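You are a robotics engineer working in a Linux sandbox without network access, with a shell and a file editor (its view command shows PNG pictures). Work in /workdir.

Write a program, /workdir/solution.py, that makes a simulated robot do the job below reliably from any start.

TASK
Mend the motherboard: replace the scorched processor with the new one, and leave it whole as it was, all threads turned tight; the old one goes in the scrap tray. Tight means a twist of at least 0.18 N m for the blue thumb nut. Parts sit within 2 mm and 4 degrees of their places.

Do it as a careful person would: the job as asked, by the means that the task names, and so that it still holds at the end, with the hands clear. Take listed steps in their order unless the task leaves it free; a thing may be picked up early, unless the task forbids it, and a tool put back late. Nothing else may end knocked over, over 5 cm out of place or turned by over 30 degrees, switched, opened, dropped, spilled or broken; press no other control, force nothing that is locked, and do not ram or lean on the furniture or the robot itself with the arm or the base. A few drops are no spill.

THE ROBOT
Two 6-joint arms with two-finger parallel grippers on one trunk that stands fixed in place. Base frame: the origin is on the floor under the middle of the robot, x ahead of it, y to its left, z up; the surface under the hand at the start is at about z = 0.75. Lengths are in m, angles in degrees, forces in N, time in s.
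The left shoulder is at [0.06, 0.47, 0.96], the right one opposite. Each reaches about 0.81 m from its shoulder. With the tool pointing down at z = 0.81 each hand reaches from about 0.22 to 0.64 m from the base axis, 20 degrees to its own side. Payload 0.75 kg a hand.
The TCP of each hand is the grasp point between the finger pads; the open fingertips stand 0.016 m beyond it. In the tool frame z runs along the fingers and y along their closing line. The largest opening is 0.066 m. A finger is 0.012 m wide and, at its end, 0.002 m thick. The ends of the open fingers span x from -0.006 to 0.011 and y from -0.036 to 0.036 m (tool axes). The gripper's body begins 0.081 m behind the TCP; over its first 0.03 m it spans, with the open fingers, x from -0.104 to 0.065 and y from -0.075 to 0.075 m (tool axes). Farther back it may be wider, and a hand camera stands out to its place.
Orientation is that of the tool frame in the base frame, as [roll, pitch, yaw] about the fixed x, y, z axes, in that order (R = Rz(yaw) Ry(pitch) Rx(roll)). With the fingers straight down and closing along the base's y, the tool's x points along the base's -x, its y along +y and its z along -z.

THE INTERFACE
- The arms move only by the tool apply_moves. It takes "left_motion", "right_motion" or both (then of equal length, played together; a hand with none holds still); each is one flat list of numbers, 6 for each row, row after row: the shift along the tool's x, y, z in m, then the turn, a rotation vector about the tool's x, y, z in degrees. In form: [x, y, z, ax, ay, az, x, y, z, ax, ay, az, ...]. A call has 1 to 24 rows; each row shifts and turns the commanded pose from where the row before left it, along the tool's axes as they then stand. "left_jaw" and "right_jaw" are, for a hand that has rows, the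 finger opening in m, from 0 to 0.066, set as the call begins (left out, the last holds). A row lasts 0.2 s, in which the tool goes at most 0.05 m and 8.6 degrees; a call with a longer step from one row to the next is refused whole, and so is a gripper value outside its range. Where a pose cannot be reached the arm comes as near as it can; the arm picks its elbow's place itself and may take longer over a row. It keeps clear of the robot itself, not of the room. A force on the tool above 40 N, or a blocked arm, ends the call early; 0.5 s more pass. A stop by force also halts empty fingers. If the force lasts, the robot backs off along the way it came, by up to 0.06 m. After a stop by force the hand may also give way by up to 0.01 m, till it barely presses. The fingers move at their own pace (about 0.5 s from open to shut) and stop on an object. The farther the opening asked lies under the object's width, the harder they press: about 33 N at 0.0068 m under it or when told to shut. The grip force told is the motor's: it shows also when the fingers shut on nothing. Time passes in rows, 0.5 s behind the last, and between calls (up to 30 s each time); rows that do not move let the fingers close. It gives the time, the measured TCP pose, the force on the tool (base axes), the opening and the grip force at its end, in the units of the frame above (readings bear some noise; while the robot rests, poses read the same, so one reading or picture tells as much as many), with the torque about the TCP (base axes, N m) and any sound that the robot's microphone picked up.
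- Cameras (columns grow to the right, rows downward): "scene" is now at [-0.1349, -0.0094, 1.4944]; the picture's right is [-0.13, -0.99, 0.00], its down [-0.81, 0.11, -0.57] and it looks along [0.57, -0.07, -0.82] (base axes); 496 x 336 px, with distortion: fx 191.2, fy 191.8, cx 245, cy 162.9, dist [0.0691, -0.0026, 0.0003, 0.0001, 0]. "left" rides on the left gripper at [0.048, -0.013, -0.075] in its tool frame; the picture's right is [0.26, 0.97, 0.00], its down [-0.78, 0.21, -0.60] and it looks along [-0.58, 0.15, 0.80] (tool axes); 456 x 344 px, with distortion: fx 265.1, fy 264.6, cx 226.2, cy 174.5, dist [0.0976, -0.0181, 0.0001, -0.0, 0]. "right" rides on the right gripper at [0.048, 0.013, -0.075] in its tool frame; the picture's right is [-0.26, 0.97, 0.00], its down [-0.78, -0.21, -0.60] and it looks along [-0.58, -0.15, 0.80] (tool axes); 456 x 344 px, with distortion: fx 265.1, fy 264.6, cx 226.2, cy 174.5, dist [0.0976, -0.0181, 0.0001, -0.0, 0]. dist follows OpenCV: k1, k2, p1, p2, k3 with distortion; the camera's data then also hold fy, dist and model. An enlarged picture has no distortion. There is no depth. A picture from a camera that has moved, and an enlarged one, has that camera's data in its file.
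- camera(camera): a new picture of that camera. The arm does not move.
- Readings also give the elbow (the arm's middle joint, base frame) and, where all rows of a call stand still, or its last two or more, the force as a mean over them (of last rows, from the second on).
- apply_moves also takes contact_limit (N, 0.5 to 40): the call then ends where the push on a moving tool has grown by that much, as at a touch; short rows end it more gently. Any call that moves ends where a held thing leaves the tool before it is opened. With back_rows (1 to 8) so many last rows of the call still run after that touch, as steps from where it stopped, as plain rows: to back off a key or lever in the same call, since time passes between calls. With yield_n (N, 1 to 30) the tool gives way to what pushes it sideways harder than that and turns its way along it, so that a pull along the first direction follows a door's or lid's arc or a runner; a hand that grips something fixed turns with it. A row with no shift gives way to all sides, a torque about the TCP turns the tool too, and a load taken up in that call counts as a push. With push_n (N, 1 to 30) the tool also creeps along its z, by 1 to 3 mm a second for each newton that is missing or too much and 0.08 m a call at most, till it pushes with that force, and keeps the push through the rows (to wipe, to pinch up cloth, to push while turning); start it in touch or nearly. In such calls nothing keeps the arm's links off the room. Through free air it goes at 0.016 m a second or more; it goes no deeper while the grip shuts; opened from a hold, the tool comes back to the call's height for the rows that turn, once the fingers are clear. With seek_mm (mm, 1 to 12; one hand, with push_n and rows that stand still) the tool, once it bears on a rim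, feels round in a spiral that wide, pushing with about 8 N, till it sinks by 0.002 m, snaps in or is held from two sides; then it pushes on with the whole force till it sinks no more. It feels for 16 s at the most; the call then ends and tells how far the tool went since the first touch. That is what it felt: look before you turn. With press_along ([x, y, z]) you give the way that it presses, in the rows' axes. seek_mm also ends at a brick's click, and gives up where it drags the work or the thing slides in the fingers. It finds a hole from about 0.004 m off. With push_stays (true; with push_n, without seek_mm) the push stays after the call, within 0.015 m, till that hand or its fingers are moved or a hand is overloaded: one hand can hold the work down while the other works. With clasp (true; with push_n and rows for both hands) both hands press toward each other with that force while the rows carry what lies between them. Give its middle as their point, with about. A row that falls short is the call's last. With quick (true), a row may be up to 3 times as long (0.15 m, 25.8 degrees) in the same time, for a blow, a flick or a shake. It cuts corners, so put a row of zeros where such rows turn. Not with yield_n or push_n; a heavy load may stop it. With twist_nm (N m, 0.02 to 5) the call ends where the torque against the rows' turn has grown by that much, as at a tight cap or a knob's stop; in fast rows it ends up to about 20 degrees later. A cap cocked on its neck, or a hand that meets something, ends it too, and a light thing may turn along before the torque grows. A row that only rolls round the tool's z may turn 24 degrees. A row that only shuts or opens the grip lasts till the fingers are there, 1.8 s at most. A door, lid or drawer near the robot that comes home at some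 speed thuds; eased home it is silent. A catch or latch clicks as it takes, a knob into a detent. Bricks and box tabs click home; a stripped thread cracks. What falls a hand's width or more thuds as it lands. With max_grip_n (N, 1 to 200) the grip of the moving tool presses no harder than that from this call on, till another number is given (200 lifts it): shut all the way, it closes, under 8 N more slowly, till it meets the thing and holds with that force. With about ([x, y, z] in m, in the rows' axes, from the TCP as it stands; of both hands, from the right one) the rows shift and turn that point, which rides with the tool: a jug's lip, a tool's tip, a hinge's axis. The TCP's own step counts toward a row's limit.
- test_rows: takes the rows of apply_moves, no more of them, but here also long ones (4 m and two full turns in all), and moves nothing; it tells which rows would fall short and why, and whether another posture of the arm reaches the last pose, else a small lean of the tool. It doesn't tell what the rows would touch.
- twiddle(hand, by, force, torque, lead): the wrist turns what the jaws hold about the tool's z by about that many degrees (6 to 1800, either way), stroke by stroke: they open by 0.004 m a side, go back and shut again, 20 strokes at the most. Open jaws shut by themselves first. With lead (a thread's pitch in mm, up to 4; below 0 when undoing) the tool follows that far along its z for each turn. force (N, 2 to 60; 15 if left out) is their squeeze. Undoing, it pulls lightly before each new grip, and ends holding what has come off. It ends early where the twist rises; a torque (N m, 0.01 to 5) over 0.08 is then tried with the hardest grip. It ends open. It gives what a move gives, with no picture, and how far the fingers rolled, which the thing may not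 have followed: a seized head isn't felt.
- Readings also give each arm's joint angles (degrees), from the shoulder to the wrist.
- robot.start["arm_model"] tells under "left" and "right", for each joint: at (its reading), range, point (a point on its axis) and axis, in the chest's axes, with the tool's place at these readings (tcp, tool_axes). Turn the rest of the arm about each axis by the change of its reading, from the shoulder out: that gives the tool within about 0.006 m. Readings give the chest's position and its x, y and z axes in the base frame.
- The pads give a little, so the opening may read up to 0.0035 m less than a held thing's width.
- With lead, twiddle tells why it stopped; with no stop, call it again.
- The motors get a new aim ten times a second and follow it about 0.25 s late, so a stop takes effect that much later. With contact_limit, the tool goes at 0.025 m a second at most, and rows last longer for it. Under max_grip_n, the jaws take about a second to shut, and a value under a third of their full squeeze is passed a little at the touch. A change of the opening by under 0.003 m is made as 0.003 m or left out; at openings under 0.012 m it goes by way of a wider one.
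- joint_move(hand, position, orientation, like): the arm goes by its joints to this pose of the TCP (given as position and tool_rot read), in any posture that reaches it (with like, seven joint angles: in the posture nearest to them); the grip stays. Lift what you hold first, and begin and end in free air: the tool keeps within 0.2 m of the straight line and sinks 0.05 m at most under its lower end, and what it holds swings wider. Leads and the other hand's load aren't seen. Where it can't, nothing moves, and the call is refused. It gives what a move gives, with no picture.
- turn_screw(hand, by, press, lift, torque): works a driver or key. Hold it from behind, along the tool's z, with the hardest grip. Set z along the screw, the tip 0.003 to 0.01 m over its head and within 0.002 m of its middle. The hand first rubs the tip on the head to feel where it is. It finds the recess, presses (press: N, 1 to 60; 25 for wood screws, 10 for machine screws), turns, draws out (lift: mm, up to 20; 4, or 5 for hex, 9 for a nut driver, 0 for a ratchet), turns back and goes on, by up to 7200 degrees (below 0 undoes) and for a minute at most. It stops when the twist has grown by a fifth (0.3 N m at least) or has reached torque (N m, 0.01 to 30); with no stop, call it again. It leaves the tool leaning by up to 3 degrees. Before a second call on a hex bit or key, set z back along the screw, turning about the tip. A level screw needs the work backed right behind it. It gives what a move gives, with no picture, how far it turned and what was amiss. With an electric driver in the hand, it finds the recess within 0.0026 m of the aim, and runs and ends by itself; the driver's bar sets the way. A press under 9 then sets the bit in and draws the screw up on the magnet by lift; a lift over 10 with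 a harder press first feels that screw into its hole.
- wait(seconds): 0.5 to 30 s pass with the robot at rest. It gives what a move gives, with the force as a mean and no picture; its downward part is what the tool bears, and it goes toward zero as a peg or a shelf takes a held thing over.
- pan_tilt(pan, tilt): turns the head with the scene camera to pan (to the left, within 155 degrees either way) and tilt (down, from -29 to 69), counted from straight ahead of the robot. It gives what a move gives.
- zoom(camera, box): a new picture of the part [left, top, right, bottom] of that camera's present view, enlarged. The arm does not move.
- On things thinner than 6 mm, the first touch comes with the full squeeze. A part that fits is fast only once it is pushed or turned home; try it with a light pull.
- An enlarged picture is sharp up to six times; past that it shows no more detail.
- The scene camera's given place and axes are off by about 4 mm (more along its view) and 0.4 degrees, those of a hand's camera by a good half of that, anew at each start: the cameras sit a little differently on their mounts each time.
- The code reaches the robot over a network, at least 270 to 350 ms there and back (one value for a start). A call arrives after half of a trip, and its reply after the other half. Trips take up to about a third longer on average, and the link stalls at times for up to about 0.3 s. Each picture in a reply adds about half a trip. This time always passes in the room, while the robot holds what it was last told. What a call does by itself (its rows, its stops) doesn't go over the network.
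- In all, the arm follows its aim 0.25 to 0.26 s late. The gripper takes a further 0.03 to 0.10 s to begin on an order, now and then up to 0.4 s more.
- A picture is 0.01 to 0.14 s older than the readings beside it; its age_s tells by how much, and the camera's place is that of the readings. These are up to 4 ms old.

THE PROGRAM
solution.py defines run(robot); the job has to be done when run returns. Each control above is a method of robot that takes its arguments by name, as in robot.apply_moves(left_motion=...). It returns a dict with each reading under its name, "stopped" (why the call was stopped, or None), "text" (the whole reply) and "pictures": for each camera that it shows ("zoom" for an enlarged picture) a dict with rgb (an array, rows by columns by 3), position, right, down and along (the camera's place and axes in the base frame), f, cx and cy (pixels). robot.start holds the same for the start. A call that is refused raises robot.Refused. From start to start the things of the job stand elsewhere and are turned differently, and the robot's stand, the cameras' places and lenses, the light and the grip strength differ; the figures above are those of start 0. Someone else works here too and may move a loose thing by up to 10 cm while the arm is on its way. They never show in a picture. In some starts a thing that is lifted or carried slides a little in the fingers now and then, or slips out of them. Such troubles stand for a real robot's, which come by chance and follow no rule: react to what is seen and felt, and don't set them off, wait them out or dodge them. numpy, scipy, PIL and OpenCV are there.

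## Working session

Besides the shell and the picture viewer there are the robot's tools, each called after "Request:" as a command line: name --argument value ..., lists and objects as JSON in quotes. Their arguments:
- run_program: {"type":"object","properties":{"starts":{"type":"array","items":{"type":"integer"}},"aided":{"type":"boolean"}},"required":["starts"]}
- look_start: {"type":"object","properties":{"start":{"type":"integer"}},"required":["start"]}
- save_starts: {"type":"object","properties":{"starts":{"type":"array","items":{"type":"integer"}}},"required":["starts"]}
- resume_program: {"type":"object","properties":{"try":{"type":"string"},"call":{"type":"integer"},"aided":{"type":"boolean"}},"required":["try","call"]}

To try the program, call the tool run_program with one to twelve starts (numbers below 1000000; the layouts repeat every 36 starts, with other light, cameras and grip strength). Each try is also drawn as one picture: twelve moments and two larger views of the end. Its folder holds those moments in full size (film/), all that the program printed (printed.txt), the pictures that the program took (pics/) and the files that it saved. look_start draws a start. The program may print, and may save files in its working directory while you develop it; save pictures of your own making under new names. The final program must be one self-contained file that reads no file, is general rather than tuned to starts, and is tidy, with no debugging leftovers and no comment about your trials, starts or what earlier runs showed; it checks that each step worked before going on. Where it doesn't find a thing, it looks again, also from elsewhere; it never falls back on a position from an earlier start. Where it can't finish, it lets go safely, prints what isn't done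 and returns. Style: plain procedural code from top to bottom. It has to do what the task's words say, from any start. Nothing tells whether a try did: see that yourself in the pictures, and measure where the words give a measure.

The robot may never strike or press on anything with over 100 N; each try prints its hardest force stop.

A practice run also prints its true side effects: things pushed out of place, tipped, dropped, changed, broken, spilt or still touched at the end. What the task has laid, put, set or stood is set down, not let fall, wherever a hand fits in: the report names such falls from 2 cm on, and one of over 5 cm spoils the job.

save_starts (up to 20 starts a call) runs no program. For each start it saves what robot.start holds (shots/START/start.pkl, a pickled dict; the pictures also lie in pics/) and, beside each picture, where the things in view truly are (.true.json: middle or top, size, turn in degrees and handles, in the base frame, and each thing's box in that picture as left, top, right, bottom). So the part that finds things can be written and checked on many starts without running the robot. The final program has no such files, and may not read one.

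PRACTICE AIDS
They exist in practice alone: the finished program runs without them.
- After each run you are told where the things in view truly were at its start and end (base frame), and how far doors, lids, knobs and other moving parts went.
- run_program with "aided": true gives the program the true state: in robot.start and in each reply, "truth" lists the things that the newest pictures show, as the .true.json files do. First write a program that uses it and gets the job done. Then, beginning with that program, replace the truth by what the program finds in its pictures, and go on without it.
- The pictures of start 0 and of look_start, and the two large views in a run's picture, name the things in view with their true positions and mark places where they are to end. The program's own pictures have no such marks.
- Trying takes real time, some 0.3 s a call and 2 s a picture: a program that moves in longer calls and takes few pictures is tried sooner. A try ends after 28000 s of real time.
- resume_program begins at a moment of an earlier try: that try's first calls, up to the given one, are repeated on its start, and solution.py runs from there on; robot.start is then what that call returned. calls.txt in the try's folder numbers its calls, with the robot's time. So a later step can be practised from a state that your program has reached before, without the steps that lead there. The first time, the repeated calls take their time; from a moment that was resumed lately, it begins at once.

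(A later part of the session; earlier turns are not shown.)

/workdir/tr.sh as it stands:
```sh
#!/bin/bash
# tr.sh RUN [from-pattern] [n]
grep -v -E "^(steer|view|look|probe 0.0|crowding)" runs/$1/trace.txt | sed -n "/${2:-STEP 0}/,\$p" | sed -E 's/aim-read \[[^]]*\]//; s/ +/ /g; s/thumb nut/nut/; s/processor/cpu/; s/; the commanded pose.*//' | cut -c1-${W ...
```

```bash
cd /workdir && for s in 33 4 10 24; do grep TEST runs/035_start$s/trace.txt | sed -E "s/\{'twist_nm': ([0-9.]+).*\}/\1/; s/\(left hand\): the //; s/TEST//" | cut -c1-70; echo; done; grep -v view runs/035_start4/trace.txt | sed -n '/TEST still {.twist_nm.: 0.22/,/TEST plain/p' | head -24 | cut -c1-130
```

```text
 plain 0.15 turned -25 of 84 -0.15 stopped in row 3 torque grew by the
 still 0.15 turned -9 of 84 -0.32 stopped in row 7 torque grew by the 
 creep 0.15 turned -13 of 84 -0.36 stopped in row 7 torque grew by the
 ramp 0.15 turned -17 of 92 -0.35 stopped in row 9 torque grew by the 
 still 0.22 turned -23 of 84 -0.09 stopped in row 7 torque grew by the
 plain 0.15 turned -84 of 84 0.1 
 still 0.15 turned -84 of 84 -0.03 
 creep 0.15 turned -84 of 84 -0.01 
 ramp 0.15 turned -92 of 92 0 
 still 0.22 turned -84 of 84 0.08 

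 plain 0.15 turned -18 of 84 -0.01 stopped in row 3 torque grew by the
 still 0.15 turned -12 of 84 -0.12 stopped in row 7 torque grew by the
 creep 0.15 turned -40 of 84 -0.26 stopped in row 7 torque grew by the
 ramp 0.15 turned -9 of 92 -0.21 stopped in row 7 torque grew by the a
 still 0.22 turned -15 of 84 -0.27 stopped in row 7 torque grew by the
 plain 0.15 turned -84 of 84 0.05 
 still 0.15 turned -84 of 84 0.03 
 creep 0.15 turned -85 of 84 -0.02 
 ramp 0.15 turned -93 of 92 0.05 
 still 0.22 turned -84 of 84 -0.04 

 plain 0.15 turned -32 of 84 -0.33 stopped in row 3 torque grew by the
 still 0.15 turned -8 of 84 -0.23 stopped in row 7 torque grew by the 
 creep 0.15 turned -11 of 84 -0.17 stopped in row 7 torque grew by the
 ramp 0.15 turned -8 of 92 -0.17 stopped in row 7 torque grew by the a
 still 0.22 turned -11 of 84 -0.16 stopped in row 7 torque grew by the
 plain 0.15 turned -84 of 84 0.09 
 still 0.15 turned -84 of 84 0.05 
 creep 0.15 turned -85 of 84 0.05 
 ramp 0.15 turned -92 of 92 0.04 
 still 0.22 turned -84 of 84 0.04 

 plain 0.15 turned -38 of 84 -0.28 stopped in row 3 torque grew by the
 still 0.15 turned -13 of 84 -0.09 stopped in row 7 torque grew by the
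 creep 0.15 turned -12 of 84 -0.16 stopped in row 7 torque grew by the
 ramp 0.15 turned -12 of 92 -0.17 stopped in row 8 torque grew by the 
 still 0.22 turned -16 of 84 -0.19 stopped in row 7 torque grew by the
 plain 0.15 turned -84 of 84 -0.03 
 still 0.15 turned -84 of 84 -0.04 
 creep 0.15 turned -84 of 84 -0.01 
 ramp 0.15 turned -92 of 92 -0.04 
 still 0.22 turned -84 of 84 -0.01 

TEST still {'twist_nm': 0.22, 'quick': True} turned -15 of 84 -0.27 stopped in row 7 (left hand): the torque grew by the amount 
probe 0.0 -> -0.1 [377.93 160.32 794.25]
look 201 [-0.4 0.6 0.2|0.0 0.2 0.3]
steer [-0.1 0.5 0.0|0.1 0.2 -0.1] [-0.37  0.37 -0.17] 176.6
look 145 [-0.7 -0.5 -0.1|0.0 0.2 -0.2]
steer [1.6 -0.2 0.0|-0.1 -0.1 0.1] [-0.98 -1.27  0.87] 179.5
   shut t 181 [-67.67  -0.07 793.26] aim-read [6.7  0.6  8.54] roll -153 F [2.1, -2.2, 0.5] [0.27, 0.08, -0.01] 0.0245 33 
look 87 [-0.4 -0.9 -0.3|-0.2 0.1 -0.2]
   shut t 192.6 [-66.59  -0.47 793.77] aim-read [ 5.49 -1.06  7.99] roll -153 F [6.5, -5.0, 2.3] [0.42, 0.32, -0.07] 0.0245 33.8 
look 93 [-0.1 0.3 0.1|0.1 -0.0 0.0]
   shut t 204.2 [-65.27   0.84 794.58] aim-read [ 4.98 -1.07  8.19] roll -153 F [3.2, -1.8, 1.6] [0.38, 0.3, 0.03] 0.0245 32.5 
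look 178 [1.4 -0.0 0.1|0.1 -0.2 -0.0]
   shut t 213.6 [-66.76   0.08 794.98] aim-read [6.   0.02 8.5 ] roll 98 F [-3.3, 3.5, -1.1] [-0.17, -0.17, 0.0] 0.0248 33.4 
TEST plain {'twist_nm': 0.15, 'quick': True} turned -84 of 84 0.05 
TEST still {'twist_nm': 0.22, 'quick': True} turned -84 of 84 -0.04 
```

```bash
cd /workdir && grep -h NOTE runs/0{28,29,35}*/trace.txt | grep -v -E "stopped in row|stops so far" | head; export W=135; c() { sed -E 's/see [a-z ]+ ([0-9.]+) <[^>]*>/see \1/; s/ F \[.*//'; }; ./tr.sh 029_start12 "PICK scorched" 14 | c; echo; ./tr.sh 029_start15 "SET DOWN new" 36 | c; echo; ./tr.sh 029_start2 "INSERT heat" 22 | c
```

```text
PICK scorched cpu right 0 -16
see 0.98 board <6.8 4.1 772.7 yaw -3.1 tilt 0.6> hand [-13.08 8.61 27.45]
see 1 board <0.2 0.2 774.7 yaw -0.1 tilt 0.3> hand [-1.81 3.64 14.49]
see 1 board <0.5 0.2 775.2 yaw -0.3 tilt 0.2> hand [ 2.75 3.33 -2.68]
see 0.9595 board <-0.5 -0.7 775.7 yaw -0.4 tilt 1.1> hand [-30.23 -0.86 76.24]
BRING scorched cpu 76.65 61.35 0.07745 True
PICK scorched cpu right 0 -13
see 1 board <-0.3 0.4 776.0 yaw -0.3 tilt 0.5> hand [-3.98 3.78 23.88]
see 0.976 board <0.2 0.2 774.9 yaw -0.2 tilt 0.6> hand [-2.67 3.65 18.05]
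see 0.9459 board <0.2 0.4 774.9 yaw -0.2 tilt 0.9> hand [ 1.79 1.07 -3.2 ]
 shut t 865.4 [ 1.61 -0.26 771.78] roll 111
see 0.9115 board <3.1 -4.7 833.0 yaw -0.1 tilt 0.9> hand [ 1.93 0.06 -3.25]
SET DOWN scorched cpu <479.6 -211.0 754.0 yaw 31.7 tilt 0.0>
see 0.9912 board <242.6 -55.1 771.2 yaw 96.6 tilt 0.8> hand [ 1.86 0.09 -3.18]

SET DOWN new cpu <540.0 348.0 750.0 yaw 75.0 tilt 0.0>
see 0.9076 board <-351.4 85.2 772.2 yaw 172.9 tilt 0.2> hand [1.22 0.17 0.19]
probe 5.0 -> 2.5 [545.72 346.64 760.22]
probe 5.0 -> 2.4 [547. 346.88 757.83]
probe 5.0 -> 1.6 [548.06 347.35 756.24]
probe 5.0 -> 1.3 [549.97 347.3 754.94]
probe 5.0 -> 1.7 [551.72 347.26 753.25]
probe 5.0 -> 2.0 [552.6 347.49 751.25]
probe 5.0 -> 1.1 [553.15 347.63 750.16]
see 1 board <-353.5 94.5 749.9 yaw 172.4 tilt 2.3> hand [1.26 0.15 0.17]
see 1 board <-353.8 97.5 749.7 yaw 172.7 tilt 2.4> hand [-17.33 -2.43 101.78]
BRING new cpu 2.423 1.718 1.686 True
PICK new cpu left 2 -1.18
see 0.9932 board <-355.0 98.7 749.8 yaw 172.4 tilt 1.1> hand [ 1.01 -2.5 29.09]
see 0.9857 board <-354.7 98.6 749.2 yaw 172.3 tilt 1.1> hand [-0.73 -5.61 21.42]
probe 9.4 -> 2.5 [564.21 347.38 754.22]
probe 6.9 -> 0.2 [565.58 346.92 754.04]
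see 1 board <-354.5 98.5 749.3 yaw 172.4 tilt 1.0> hand [-1.46 -9.48 4.73]
see 0.9461 board <-353.6 97.4 749.5 yaw 172.6 tilt 2.5> hand [-11.01 0.22 102.12]
BRING new cpu 62.42 3.593 1.686 False
PICK new cpu left 3 4
see 1 board <-353.6 97.6 749.5 yaw 172.5 tilt 1.0> hand [ 3.99 -0.41 32.14]
see 1 board <-353.5 97.3 748.7 yaw 172.5 tilt 0.8> hand [ 3.85 -0.02 20.31]
probe 7.9 -> 4.6 [558.94 347.65 750.37]
probe 3.3 -> 0.6 [559.9 347.7 749.79]
probe 2.8 -> -1.2 [562.4 347.63 750.99]
see 1 board <-353.3 97.6 749.1 yaw 172.4 tilt 0.8> hand [ 7.06 -2.25 1.65]
see 0.9521 board <-353.6 97.7 749.5 yaw 172.5 tilt 2.3> hand [-15.43 0.89 101.74]
BRING new cpu 2.423 1.783 1.686 True
PICK new cpu left 2 -1.18
see 0.9932 board <-354.9 98.6 749.7 yaw 172.4 tilt 1.2> hand [ 0.81 1.48 29.21]
see 1 board <-354.7 98.5 749.1 yaw 172.4 tilt 1.2> hand [-0.97 -1.04 18.38]
probe 5.5 -> 2.6 [558. 348.86 750.04]
probe 2.9 -> 0.1 [558.53 349.15 749.94]
see 0.9252 board <-354.4 98.6 749.4 yaw 172.3 tilt 1.2> hand [-1.49 -2.02 0.53]
 shut t 799.9 [-355.65 101.71 750.64] roll -88

INSERT heat sink
see 0.8923 board <4.1 -4.5 804.0 yaw -0.2 tilt 0.9> hand [ 0.25 0.01 13.85]
probe 8.8 -> 7.1 [440.92 119.05 799.51]
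see 0.9313 board <-1.5 -0.1 785.2 yaw -0.7 tilt 0.6> hand [ 0.02 0.01 13.85]
probe 5.0 -> -0.1 [441.6 117.72 793.65]
see 0.916 board <-0.2 -0.3 779.9 yaw -0.5 tilt 0.3> hand [ 0.07 0.03 13.76]
see 0.8497 board <2.3 -0.6 780.2 yaw -0.2 tilt 1.2> hand [-7.06 0.75 43.23]
see 0.8654 board <-0.6 -0.5 780.1 yaw -0.3 tilt 0.4> hand [-10.94 0.55 72.56]
BRING heat sink 0.4146 0.4146 0.39 True
PICK heat sink left 0 -1.18
see 0.907 board <-1.5 0.1 780.7 yaw -0.5 tilt 0.4> hand [-1.94 -1.12 56.91]
see 0.9294 board <-0.7 -0.3 780.0 yaw -0.5 tilt 0.3> hand [-2.96 -0.53 48.23]
see 0.8681 board <-0.9 0.2 780.4 yaw -0.4 tilt 0.6> hand [-0.6 0.08 14.51]
 shut t 1028 [ -1.54 0.22 794.69] roll -13
see 0.8235 board <-3.4 -0.5 822.5 yaw -0.5 tilt 1.1> hand [-0.82 -0.25 14.55]
INSERT heat sink
see 0.8971 board <-2.1 -1.5 807.3 yaw -0.5 tilt 0.7> hand [-0.76 -0.29 14.47]
probe 8.8 -> 7.1 [440.14 119.75 800.17]
see 0.9118 board <-1.6 -0.6 785.5 yaw -0.4 tilt 1.1> hand [-0.75 -0.24 14.49]
probe 5.0 -> 0.0 [440.34 119.16 794.69]
see 0.903 board <-1.0 -0.6 780.3 yaw -0.6 tilt 0.4> hand [-0.59 -0.15 14.4 ]
see 0.9167 board <-1.6 0.0 780.4 yaw -0.5 tilt 0.4> hand [-1.47 -1.52 48.31]
```

```bash
cd /workdir && export W=135; c() { sed -E 's/see [a-z ]+ ([0-9.]+) <[^>]*>/see \1/; s/ F \[.*//'; }; ./tr.sh 029_start6 "START NUT" 20 | c; echo ...; awk '/START NUT/{n++} n==2' runs/029_start2/trace.txt | grep -v view | head -36 | c | cut -c1-130
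```

```text
START NUT 45
see 0.8939 board <-67.8 -0.1 811.9 yaw -169.3 tilt 0.4> hand [ 1.58 -0.07 2.87]
probe 7.0 -> 2.9 [491.42 -11.24 795.64]
see 0.8806 board <-66.9 -0.1 791.6 yaw -169.7 tilt 1.2> hand [0.76 0.1 3.11]
probe -4.0 -> 0.1 [492.65 -10.73 794.67]
probe 6.0 -> 2.5 [493.03 -12.57 795. ]
see 0.8182 board <-66.8 0.3 791.9 yaw -168.6 tilt 0.6> hand [-0.98 0.07 4.16]
sunk 0.02908
probe -4.0 -> -0.0 [493. -12.65 795.28]
probe 4.2 -> 0.3 [492.95 -12.93 795.6 ]
see 0.8939 board <-66.8 0.2 791.9 yaw -169.7 tilt 1.0> hand [-1.29 0.05 4.77]
sunk 0.09395
probe -4.0 -> -0.3 [492.78 -13.19 795.98]
probe 6.2 -> 2.7 [492.81 -13.77 795.64]
see 0.9231 board <-66.9 -0.2 791.7 yaw -169.2 tilt 1.8> hand [-1.88 -0.06 5.4 ]
sunk 0.526
probe -4.0 -> -0.2 [492.16 -13.77 796.05]
probe 4.7 -> 1.0 [493.08 -13.56 796.29]
see 0.8308 board <-66.6 0.2 792.1 yaw -168.8 tilt 0.7> hand [-1.41 0.03 4.7 ]
sunk -0.3024
...
START NUT 70
steer [0.5 -0.4 3.9|-0.3 -0.3 -0.1] [-0.08  0.31 -0.53] 1395
look 90 [-1.2 -4.2 1.8|0.6 0.4 -0.5]
see 0.9231 board <68.3 -2.9 811.8 yaw 85.9 tilt 1.3> hand [0.94 0.23 4.55]
steer [-0.1 -0.2 -0.5|0.3 -0.0 -0.2] [ 0.23 -0.27 -0.66] 1398
look 102 [0.1 -0.8 -0.2|0.4 0.2 -0.1]
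steer [0.1 0.5 0.0|0.1 0.0 -0.0] [-0.44  0.3  -0.03] 1401
steer [-0.1 0.7 -0.4|0.1 0.1 0.0] [-0.34  0.43  0.05] 1402
steer [-0.2 0.8 -0.6|0.1 0.1 0.0] [-0.32  0.51  0.02] 1404
steer [0.1 0.5 -0.4|0.0 -0.1 0.2] [-0.39  0.25  0.62] 1406
steer [-0.4 0.8 -3.8|0.1 -0.1 -0.2] [-0.21 -0.11 -0.7 ] 1408
steer [-0.0 -0.5 -0.7|-0.2 -0.1 0.1] [ 0.33 -0.57  0.45] 1409
probe 10.2 -> 4.6 [471.42  64.47 798.48]
look 106 [0.8 -0.5 -0.5|0.3 0.1 0.0]
see 0.8769 board <62.1 1.1 793.4 yaw 85.6 tilt 1.1> hand [0.82 0.26 4.61]
probe -4.0 -> -6.0 [472.87  62.72 803.98]
steer [0.6 -0.0 -2.1|0.1 -0.0 -0.1] [-0.54 -0.94  0.17] 1416
steer [-1.0 0.9 -4.4|0.1 0.2 -0.3] [ 0.22  0.09 -1.39] 1418
steer [0.1 0.7 -0.3|-0.4 -0.3 0.0] [-0.5   0.34  0.02] 1419
steer [-0.5 1.4 -2.6|-0.3 -0.2 -0.0] [-0.43  0.69 -0.23] 1421
steer [-1.3 1.5 -0.3|-0.8 -0.3 -0.2] [ 0.2   1.78 -1.47] 1423
steer [-0.3 1.3 -0.9|-0.8 -0.5 -0.2] [-0.57  0.93 -0.9 ] 1424
probe 10.4 -> 3.3 [474.42  58.43 799.98]
look 125 [-0.6 0.2 0.2|0.2 0.2 0.3]
see 0.8615 board <67.5 -0.1 795.5 yaw 86.3 tilt 1.7> hand [0.78 0.28 4.69]
sunk -1.937
probe -4.0 -> -4.4 [474.72  56.96 804.53]
steer [0.6 -0.0 2.0|-1.5 -0.7 0.0] [-0.44  0.17  0.06] 1431
steer [0.7 -0.6 1.6|-0.1 0.0 -0.2] [-0.19 -0.49 -0.44] 1433
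steer [-0.5 0.7 -0.7|0.0 0.2 0.3] [-0.04  0.65  0.96] 1435
steer [-0.5 0.1 -1.0|-0.1 0.1 0.3] [0.4  0.16 0.89] 1436
steer [-0.2 1.2 -3.3|0.1 -0.0 0.0] [-0.63  0.19  0.09] 1438
steer [-0.6 0.6 -3.7|-0.0 0.1 0.2] [ 0.1  -0.11  0.67] 1440
probe 13.2 -> 10.2 [473.35  59.81 795.93]
look 131 [0.5 -0.4 0.9|0.3 0.2 -0.0]
see 0.8939 board <67.0 0.4 792.3 yaw 87.2 tilt 2.2> hand [0.58 0.16 4.59]
```

```bash
cd /workdir && ls && wc -l src/*.py && cat build.py && cat solution.py | head -50
```

```text
X.pkl
Xf.pkl
__pycache__
bm.py
build.py
ed.py
geo.py
kin.py
layouts.pkl
lib.py
mont.py
obs.pkl
pics
plot.py
reach.py
rect.py
runs
shots
solution.py
src
start0
summ.py
t1.py
t10.py
t11.py
t12.py
t13.py
t14.py
t15.py
t16.py
t17.py
t18.py
t19.py
t2.py
t20.py
t3.py
t4.py
t5.py
t6.py
t7.py
t8.py
t9.py
tr.sh
views.pkl
vis.py
vw.py
  216 src/a_base.py
  166 src/b_board.py
  336 src/c_arm.py
  191 src/d_things.py
  309 src/e_handling.py
  177 src/f_nuts.py
  109 src/g_job.py
   63 src/z_dev.py
 1567 total
import glob,sys
s=''.join(open(f).read() for f in sorted(glob.glob('/workdir/src/*.py')))
open('/workdir/lib.py','w').write(s)
import sys;sys.path.insert(0,'/workdir')
from lib import *
def run(robot):
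    world = dict(robot=robot); world["arms"] = [new_arm(world, n) for n in ("left", "right")]
    get_ready(world); survey(world)
    nut=world["things"]["near"]; point=stud(world,nut,NUT_GRASP); arm=nearer_arm(world,point); n=arm["name"]
    def go(tag,turns,**o):
        take_nut(world,arm,point,100*DEG,PLUMB); q=arm["joints"][5]
        A=arm["aim"]; way=wrist_at(arm,A)-A[:3,3]; way/=norm(way)
        send(arm,[pose(A[:3,3],-way*a*DEG)@pose(-A[:3,3])@A for a in np.cumsum(turns)],**o)
        trace("TEST",tag,o,"turned %.0f of %.0f"%((arm["joints"][5]-q)/DEG,sum(turns)),arm["reply"][n+"_ft_torque"][2],(arm["reply"]["stopped"] or "")[:60])
    for rep in range(2):
        go("plain",[21]*4+[0]*3,twist_nm=0.15,quick=True)
        go("still",[0]*4+[21]*4+[0]*3,twist_nm=0.15,quick=True)
        go("creep",[0.05]*4+[21]*4+[0]*3,twist_nm=0.15,quick=True)
        go("ramp",[0,0,0,1,2,4,8,14,21,21,21]+[0]*3,twist_nm=0.15,quick=True)
        go("still",[0]*4+[21]*4+[0]*3,twist_nm=0.22,quick=True)
        if rep==0:
            for k in range(3):
                take_nut(world,arm,point,-150*DEG,PLUMB); swing(arm,point,300*DEG)
```

```bash
cd /workdir && cat src/a_base.py src/b_board.py
```

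```text
"""Replace the scorched processor of a motherboard.

The joint readings are too rough for this work, so each hand finds its true pose from the
speckled print of the circuit board, which the head camera photographs first.
Poses are 4x4 matrices; lengths are in m and angles in rad.
"""
import cv2
import numpy as np
from numpy.linalg import inv, norm
from scipy.optimize import least_squares
from scipy.spatial.transform import Rotation

DEG = np.pi / 180
TABLE_Z = 0.75

# The board's frame: origin under the socket, x along the studs, y toward the ports.
PCB_Z = 0.7686
PCB = (-0.1, 0.1, -0.095, 0.085, PCB_Z, PCB_Z)
SCREWS = np.array([[x, y, PCB_Z + 0.0009] for x in (-0.09, 0.09) for y in (-0.085, 0.075)])
LABEL = np.array([-0.06, -0.08, PCB_Z])
STUD_X = 0.066
STUD_TOP = 0.794
NUT_TOP = 0.801
FITTINGS = [(-0.069, 0.069, -0.068, -0.052, PCB_Z, 0.772), (-0.05, 0.046, 0.042, 0.064, PCB_Z, 0.778),
            (-0.067, 0.071, 0.066, 0.081, PCB_Z, 0.779), (-0.03, 0.03, -0.026, 0.026, PCB_Z, 0.778)]
COOLER = [(-0.03, 0.03, -0.027, 0.027, 0.779, 0.814), (-0.077, 0.077, -0.012, 0.012, 0.783, 0.786),
          (-0.077, -0.055, -0.011, 0.011, 0.786, NUT_TOP), (0.055, 0.077, -0.011, 0.011, 0.786, NUT_TOP)]

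# "Tool" poses have the tool's axes, but their origin lies midway between the ends of the fingers.
TIPS = np.array([[1, 0, 0, 0.0044], [0, 1, 0, 0], [0, 0, 1, 0.016], [0, 0, 0, 1.0]])
REAL_JOINTS = [0, 1, 3, 4, 5, 6]


# ---------------------------------------------------------------- geometry

def pose(shift=(0, 0, 0), turn=(0, 0, 0)):
    T = np.eye(4)
    T[:3, :3] = cv2.Rodrigues(np.array(turn, float))[0]
    T[:3, 3] = shift
    return T


def level(position, yaw):
    return pose(position, (0, 0, yaw))


def raised(T, height):
    return pose((0, 0, height)) @ T


def transform(T, points):
    return np.asarray(points, float) @ T[:3, :3].T + T[:3, 3]


def turn_of(T):
    return Rotation.from_matrix(T[:3, :3]).as_rotvec()


def yaw_of(T):
    return np.arctan2(T[1, 0] - T[0, 1], T[0, 0] + T[1, 1])


def tilt_of(T):
    return np.arccos(np.clip(T[2, 2], -1, 1))


def wrap(angle):
    return (angle + np.pi) % (2 * np.pi) - np.pi


def gap(A, B):
    """Shift and turn, in the outer axes, that lead from pose A to pose B."""
    return np.r_[B[:3, 3] - A[:3, 3], turn_of(B[:3, :3] @ A[:3, :3].T)]


def nudged(T, step):
    """The inverse of gap: nudged(A, gap(A, B)) is B."""
    U = pose(turn=step[3:]) @ T
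    U[:3, 3] = T[:3, 3] + step[:3]
    return U


def hand_down(point, heading, lean=0.0):
    """Tool pose with its camera looking along heading and its fingers leaning out that way."""
    return level(point, heading) @ pose(turn=(0, np.pi - lean, 0))


def heading_of(T):
    return np.arctan2(-T[0, 1], T[1, 1])


# ---------------------------------------------------------------- pictures

def stated_pose(pic):
    T = pose(pic["position"])
    T[:3, :3] = Rotation.from_matrix(np.column_stack([pic["right"], pic["down"], pic["along"]])).as_matrix()
    return T


def project(pic, cam, points):
    Q = transform(inv(cam), points)
    z = np.maximum(Q[..., 2], 1e-3)
    x, y = Q[..., 0] / z, Q[..., 1] / z
    k = pic.get("dist", np.zeros(5))
    r2 = np.minimum(x * x + y * y, 2.0)
    s = 1 + k[0] * r2 + k[1] * r2 * r2
    u = x * s + 2 * k[2] * x * y + k[3] * (r2 + 2 * x * x)
    v = y * s + 2 * k[3] * x * y + k[2] * (r2 + 2 * y * y)
    return np.stack([pic["cx"] + pic["f"] * u, pic["cy"] + pic.get("fy", pic["f"]) * v], -1)


def rays(pic, cam, pixels):
    K = np.array([[pic["f"], 0, pic["cx"]], [0, pic.get("fy", pic["f"]), pic["cy"]], [0, 0, 1.0]])
    dist = np.asarray(pic.get("dist", np.zeros(5)), float)
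    n = cv2.undistortPoints(np.array(pixels, float).reshape(-1, 1, 2), K, dist).reshape(-1, 2)
    return np.column_stack([n, np.ones(len(n))]) @ cam[:3, :3].T


def on_plane(pic, cam, pixels, z):
    d = rays(pic, cam, pixels)
    return cam[:3, 3] + d * ((z - cam[2, 3]) / d[:, 2])[:, None]


def sample(image, pixels):
    pixels = pixels.astype(np.float32)
    return cv2.remap(image, pixels[..., 0], pixels[..., 1], cv2.INTER_LINEAR)


def from_above(pic, cam, image, middle, half, step):
    """The image as it lies on the level square round `middle`; columns follow x and rows y."""
    g = np.arange(-half, half + step / 2, step)
    x, y = np.meshgrid(g, g)
    return sample(image, project(pic, cam, np.stack([x, y, 0 * x], -1) + middle))


def grey(pic):
    return pic["rgb"].astype(np.float32) @ np.float32([0.3, 0.59, 0.11])


def peak(scores):
    """Sub-pixel place and height of the best score; height 0 if it lies on the border."""
    _, best, _, (x, y) = cv2.minMaxLoc(scores)
    if not (0 < x < scores.shape[1] - 1 and 0 < y < scores.shape[0] - 1):
        return np.array([x, y], float), 0.0
    a, b, c = np.array([scores[y, x - 1:x + 2], scores[y - 1:y + 2, x]]).T
    return np.array([x, y]) + 0.5 * (a - c) / np.minimum(a - 2 * b + c, -1e-9), best


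def box_points(box, grow=0.0):
    return np.array([[x, y, z] for x in np.linspace(box[0] - grow, box[1] + grow, 5)
                     for y in (box[2] - grow, box[3] + grow) for z in box[4:]])


def hull_mask(pic, cam, solids):
    mask = np.zeros(pic["rgb"].shape[:2], np.uint8)
    for points in solids:
        pixels = np.clip(project(pic, cam, points), -5000, 5000).round().astype(np.int32)
        cv2.fillConvexPoly(mask, cv2.convexHull(pixels), 1)
    return mask


def blobs(mask, least):
    """Pixels (column, row) of each patch of the mask that has at least so many, largest first."""
    count, labels, stats, _ = cv2.connectedComponentsWithStats(mask.astype(np.uint8))
    order = sorted(range(1, count), key=lambda i: -stats[i, 4])
    return [np.argwhere(labels == i)[:, ::-1] for i in order if stats[i, 4] >= least]


def solve_pose(residuals, start, prior, spread):
    """The pose near `start` with the least residuals, held to `prior` within the six spreads."""
    def cost(step):
        T = nudged(start, step)
        r = residuals(T)
        return np.r_[r / (1 + r * r) ** 0.33, gap(prior, T) / spread]
    fit = least_squares(cost, np.zeros(6), x_scale=[1e-3] * 3 + [1e-2] * 3, max_nfev=25, ftol=1e-4)
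    return nudged(start, fit.x)


def blueness(pic):
    """Above 0 on the blue of the thumb nuts."""
    r, g, b = cv2.split(cv2.GaussianBlur(pic["rgb"].astype(np.float32), (0, 0), 0.7))
    return (b - 0.5 * (r + g)) / (b + 60) - 0.29


def polyline(corners, spacing, trim=0.0):
    """Points along a chain of corners, with its direction at each."""
    points, directions = [], []
    for a, b in zip(np.asarray(corners, float)[:-1], np.asarray(corners, float)[1:]):
        length = norm(b - a)
        for s in np.linspace(trim, length - trim, max(2, round(length / spacing))):
            points.append(a + (b - a) * s / length)
            directions.append((b - a) / length)
    return np.array(points), np.array(directions)


def edge_normals(pic, cam, points, directions, outward):
    """Pixels of edge points, and the edge's normals there, pointing out of the thing."""
    pixels = project(pic, cam, points)
    normals = (project(pic, cam, points + 1e-4 * directions) - pixels)[:, ::-1] * [1, -1]
    side = np.sign(((project(pic, cam, points + 1e-4 * outward) - pixels) * normals).sum(1))
    return pixels, normals * (side / np.maximum(norm(normals, axis=1), 1e-12))[:, None]


def find_edges(image, pixels, normals, reach):
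    """Along each normal, the pixel at which the image falls most steeply, and how steeply."""
    steps = np.arange(-reach - 1.5, reach + 1.6, 0.5)
    line = pixels[:, None] + steps[:, None] * normals[:, None]
    profile = sum(sample(image, line + s * normals[:, None, ::-1] * [1, -1]) for s in (-1, 0, 1)) / 3
    fall = profile[:, :-4] - profile[:, 4:]
    steps, rows = steps[2:-2], np.arange(len(pixels))
    best = (fall * (1 - 0.3 * (steps / (reach + 1)) ** 2))[:, 1:-1].argmax(1) + 1
    a, b, c = (fall[rows, best + k] for k in (-1, 0, 1))
    offset = steps[best] + np.clip(0.25 * (a - c) / np.minimum(a - 2 * b + c, -1e-9), -0.5, 0.5)
    found = pixels + offset[:, None] * normals
    inside = ((found > 4) & (found < np.array(image.shape[1::-1]) - 5)).all(1)
    return found, b * inside


# ---------------------------------------------------------------- the board as a landmark

MAP_STEP, MAP_HALF = 0.0005, 0.13
MATCH_STAGES = [(28, 44, 2.2, 5.0), (16, 8, 1.2, 2.0), (12, 4, 1.0, 1.2)]


def enlarged(robot, camera, whole, cam, points):
    """A new, enlarged picture of that part of a camera's whole picture which holds the points."""
    pixels, size = project(whole, cam, points), np.array(whole["rgb"].shape[1::-1])
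    low = np.clip(pixels.min(0), 0, size - 30)
    high = np.clip(pixels.max(0), low + 20, size)
    return robot.zoom(camera=camera, box=[*low.tolist(), *high.tolist()])["pictures"]["zoom"]


def scene_zoom(world, points):
    return enlarged(world["robot"], "scene", world["overview"], world["eye"], points)


def find_blue(pic, cam, z):
    """Middles of the nut-sized blue things whose middle is at height z."""
    found = []
    for pixels in blobs(cv2.morphologyEx(np.uint8(blueness(pic) > 0), cv2.MORPH_OPEN, np.ones((3, 3))), 12):
        middle = on_plane(pic, cam, pixels.mean(0), z)[0]
        if 0.00028 < len(pixels) * (transform(inv(cam), middle)[2] / pic["f"]) ** 2 < 0.0011:
            found.append(middle)
    return found


def board_from_nuts(pic, cam):
    nuts = find_blue(pic, cam, NUT_TOP - 0.0075)
    pairs = [(a, b) for a in nuts for b in nuts if abs(norm(a - b) - 2 * STUD_X) < 0.008]
    boards = [level([*(a + b)[:2] / 2, 0], np.arctan2(*(b - a)[1::-1])) for a, b in pairs]
    return max(boards, default=None,
               key=lambda B: from_above(pic, inv(B) @ cam, grey(pic), LABEL, 0.005, 0.001).mean()
               - from_above(pic, inv(B) @ cam, grey(pic), LABEL * [-0.5, 1, 1], 0.005, 0.001).mean())


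def view_from_screws(pic, cam):
    """The head camera's pose in the board's frame, refined on the four corner screws."""
    step = 0.00025
    radius = np.hypot(*np.mgrid[-16:17, -16:17]) * step
    ring = cv2.GaussianBlur(np.float32((radius > 0.0013) & (radius < 0.0028)), (0, 0), 1.5)
    seen = []
    for screw in SCREWS:
        patch = from_above(pic, cam, grey(pic), screw, 40 * step, step)
        place, score = peak(cv2.matchTemplate(patch, ring, cv2.TM_CCOEFF_NORMED))
        if score < 0.4:
            return None
        seen.append(project(pic, cam, screw + [*(place - 24) * step, 0]))
    cam = solve_pose(lambda T: (project(pic, T, SCREWS) - seen).ravel() / 0.15,
                     cam, cam, [0.05, 0.05, 0.005, 0.007, 0.007, 0.05])
    return cam if np.abs(project(pic, cam, SCREWS) - seen).max() < 0.8 else None


def speck_map(world, view, cam):
    """The small bright marks of the board seen from above, and where they are in plain view."""
    pic = view["pic"]
    hidden = view["hidden"] | hull_mask(pic, cam, [box_points(box, 0.001) for box in world["raised"]])
    layers = np.dstack([cv2.GaussianBlur(grey(pic), (0, 0), 0.6), np.float32(1 - hidden)])
    top, free = cv2.split(from_above(pic, cam, layers, (0, 0, PCB_Z), MAP_HALF, MAP_STEP))
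    return cv2.morphologyEx(top, cv2.MORPH_TOPHAT, np.ones((9, 9))) * (free > 0.99), free > 0.99


def match_specks(world, view, cam, size, reach, blur):
    """Points of the board's print and the pixels at which this view shows them."""
    known, known_free = world["specks"]
    seen, seen_free = speck_map(world, view, cam)
    free = known_free & seen_free
    known, seen = (cv2.GaussianBlur(m * (free | (reach > 20)), (0, 0), blur) for m in (known, seen))
    zero, span, wide = round(MAP_HALF / MAP_STEP), np.arange(-size, size + 1), size + reach
    points, shifts = [], []
    for i in range(zero - 180 + size, zero + 161 - size, size * 2 // 3):
        for j in range(zero - 190 + size, zero + 191 - size, size * 2 // 3):
            window = np.s_[i - size:i + size + 1, j - size:j + size + 1]
            patch = known[window]
            if free[window].mean() < 0.5 or patch.std() < 2.5:
                continue
            area = seen[i - wide:i + wide + 1, j - wide:j + wide + 1]
            place, score = peak(cv2.matchTemplate(area, patch, cv2.TM_CCOEFF_NORMED))
            if score > (0.4 if reach > 20 else 0.65):
                w = np.maximum(patch - patch.mean(), 0) ** 2
                middle = np.array([j + w.sum(0) @ span / w.sum(), i + w.sum(1) @ span / w.sum()])
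                points.append([*(middle - zero) * MAP_STEP, PCB_Z])
                shifts.append([*(place - reach) * MAP_STEP, 0])
    points, shifts = np.reshape(points, (-1, 3)), np.reshape(shifts, (-1, 3))
    return points, project(view["pic"], cam, points + shifts)


def match_board(world, view, cam, guess, spread, stages):
    """The camera's pose in the board's frame, and how many patches of the print agree with it."""
    pic = view["pic"]
    for size, reach, blur, tolerance in stages:
        points, pixels = match_specks(world, view, cam, size, reach, blur)
        if len(points) < 4:
            return cam, 0
        now = project(pic, cam, points)
        slopes = np.stack([(project(pic, nudged(cam, s / 100), points) - now) * 100 for s in np.diag(spread)], -1)
        picks = np.random.default_rng(0).integers(len(points), size=(300, 4))
        picks[:100, 1:] = picks[:100, :1]
        A, b = slopes[picks].reshape(300, 8, 6), (pixels - now)[picks].reshape(300, 8, 1)
        At = A.transpose(0, 2, 1)
        tries = np.linalg.solve(At @ A + tolerance * np.eye(6), At @ b)[..., 0]
        agree = norm(np.einsum("nij,kj->kni", slopes, tries) - (pixels - now), axis=2) < tolerance
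        good = agree[np.argmax(agree.sum(1) - 0.2 * (tries ** 2).sum(1))]
        if good.sum() < 3:
            return cam, 0
        cam = solve_pose(lambda T: (project(pic, T, points[good]) - pixels[good]).ravel() / (0.6 * tolerance),
                         cam, guess, spread)
    return cam, good.sum() * (good.mean() > 0.6)


def camera_from_board(world, view, search):
    """A hand camera's true pose, or None; with search, the view's own may be several degrees off."""
    guess = inv(world["board"]) @ view["cam"]
    spread = [0.01] * 3 + [3 * DEG] * 3 if search else [0.003] * 3 + [0.3 * DEG, 0.3 * DEG, DEG]
    tries = [(guess, MATCH_STAGES[1:]), (guess, MATCH_STAGES)]
    if search:
        tries += [(nudged(guess, [0, 0, 0, 0.08 * np.cos(a), 0.08 * np.sin(a), 0]), MATCH_STAGES)
                  for a in np.arange(6) * np.pi / 3]
    for start, stages in tries:
        cam, count = match_board(world, view, start, guess, spread, stages)
        if count >= 8 and norm(gap(start, cam) * [1, 1, 1, 0.1, 0.1, 0.1]) > 0.002:
            cam, count = match_board(world, view, cam, guess, spread, MATCH_STAGES[1:])
        view["count"] = count  # trace(
        if count >= (70 if search else 20):
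            return world["board"] @ cam
    return None


def map_board(world, extend=False):
    """Photograph the board from the head and update its place; with extend, add what shows to the map of its print."""
    view = dict(pic=scene_zoom(world, transform(world["board"], box_points(PCB, 0.004))), hidden=0)
    cam = view_from_screws(view["pic"], inv(world["board"]) @ world["eye"])
    keep(None, dict(view, cam=cam))
    if cam is None:
        return False
    seen, free = speck_map(world, view, cam)
    if "specks" in world:
        known, known_free = world["specks"]
        if extend:
            world["specks"] = np.where(known_free, known, seen), known_free | free
        moved = world["eye"] @ inv(cam)
        middle = on_plane(view["pic"], world["eye"], project(view["pic"], cam, (0, 0, PCB_Z)), PCB_Z)[0]
        world["board"] = level(middle * [1, 1, 0], yaw_of(moved))
    else:
        world.update(eye=world["board"] @ cam, specks=(seen, free))
    return True


def find_board(world):
    robot = world["robot"]
    world["raised"] = FITTINGS + COOLER
    for pan, tilt in ((0, 52), (0, 46), (20, 52), (-20, 52)):
        robot.pan_tilt(pan=pan, tilt=tilt)
        robot.wait(seconds=0.5)
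        world["overview"] = robot.camera(camera="scene")["pictures"]["scene"]
        eye = world["eye"] = stated_pose(world["overview"])
        area = transform(level((0, 0, 0), pan * DEG), box_points((0.22, 0.7, -0.45, 0.45, TABLE_Z, TABLE_Z)))
        board = board_from_nuts(scene_zoom(world, area), eye)
        if board is not None:
            world["board"] = board_from_nuts(scene_zoom(world, transform(board, box_points(PCB))), eye)
            if world["board"] is not None and map_board(world):
                return
    raise RuntimeError("the motherboard was not found")
```

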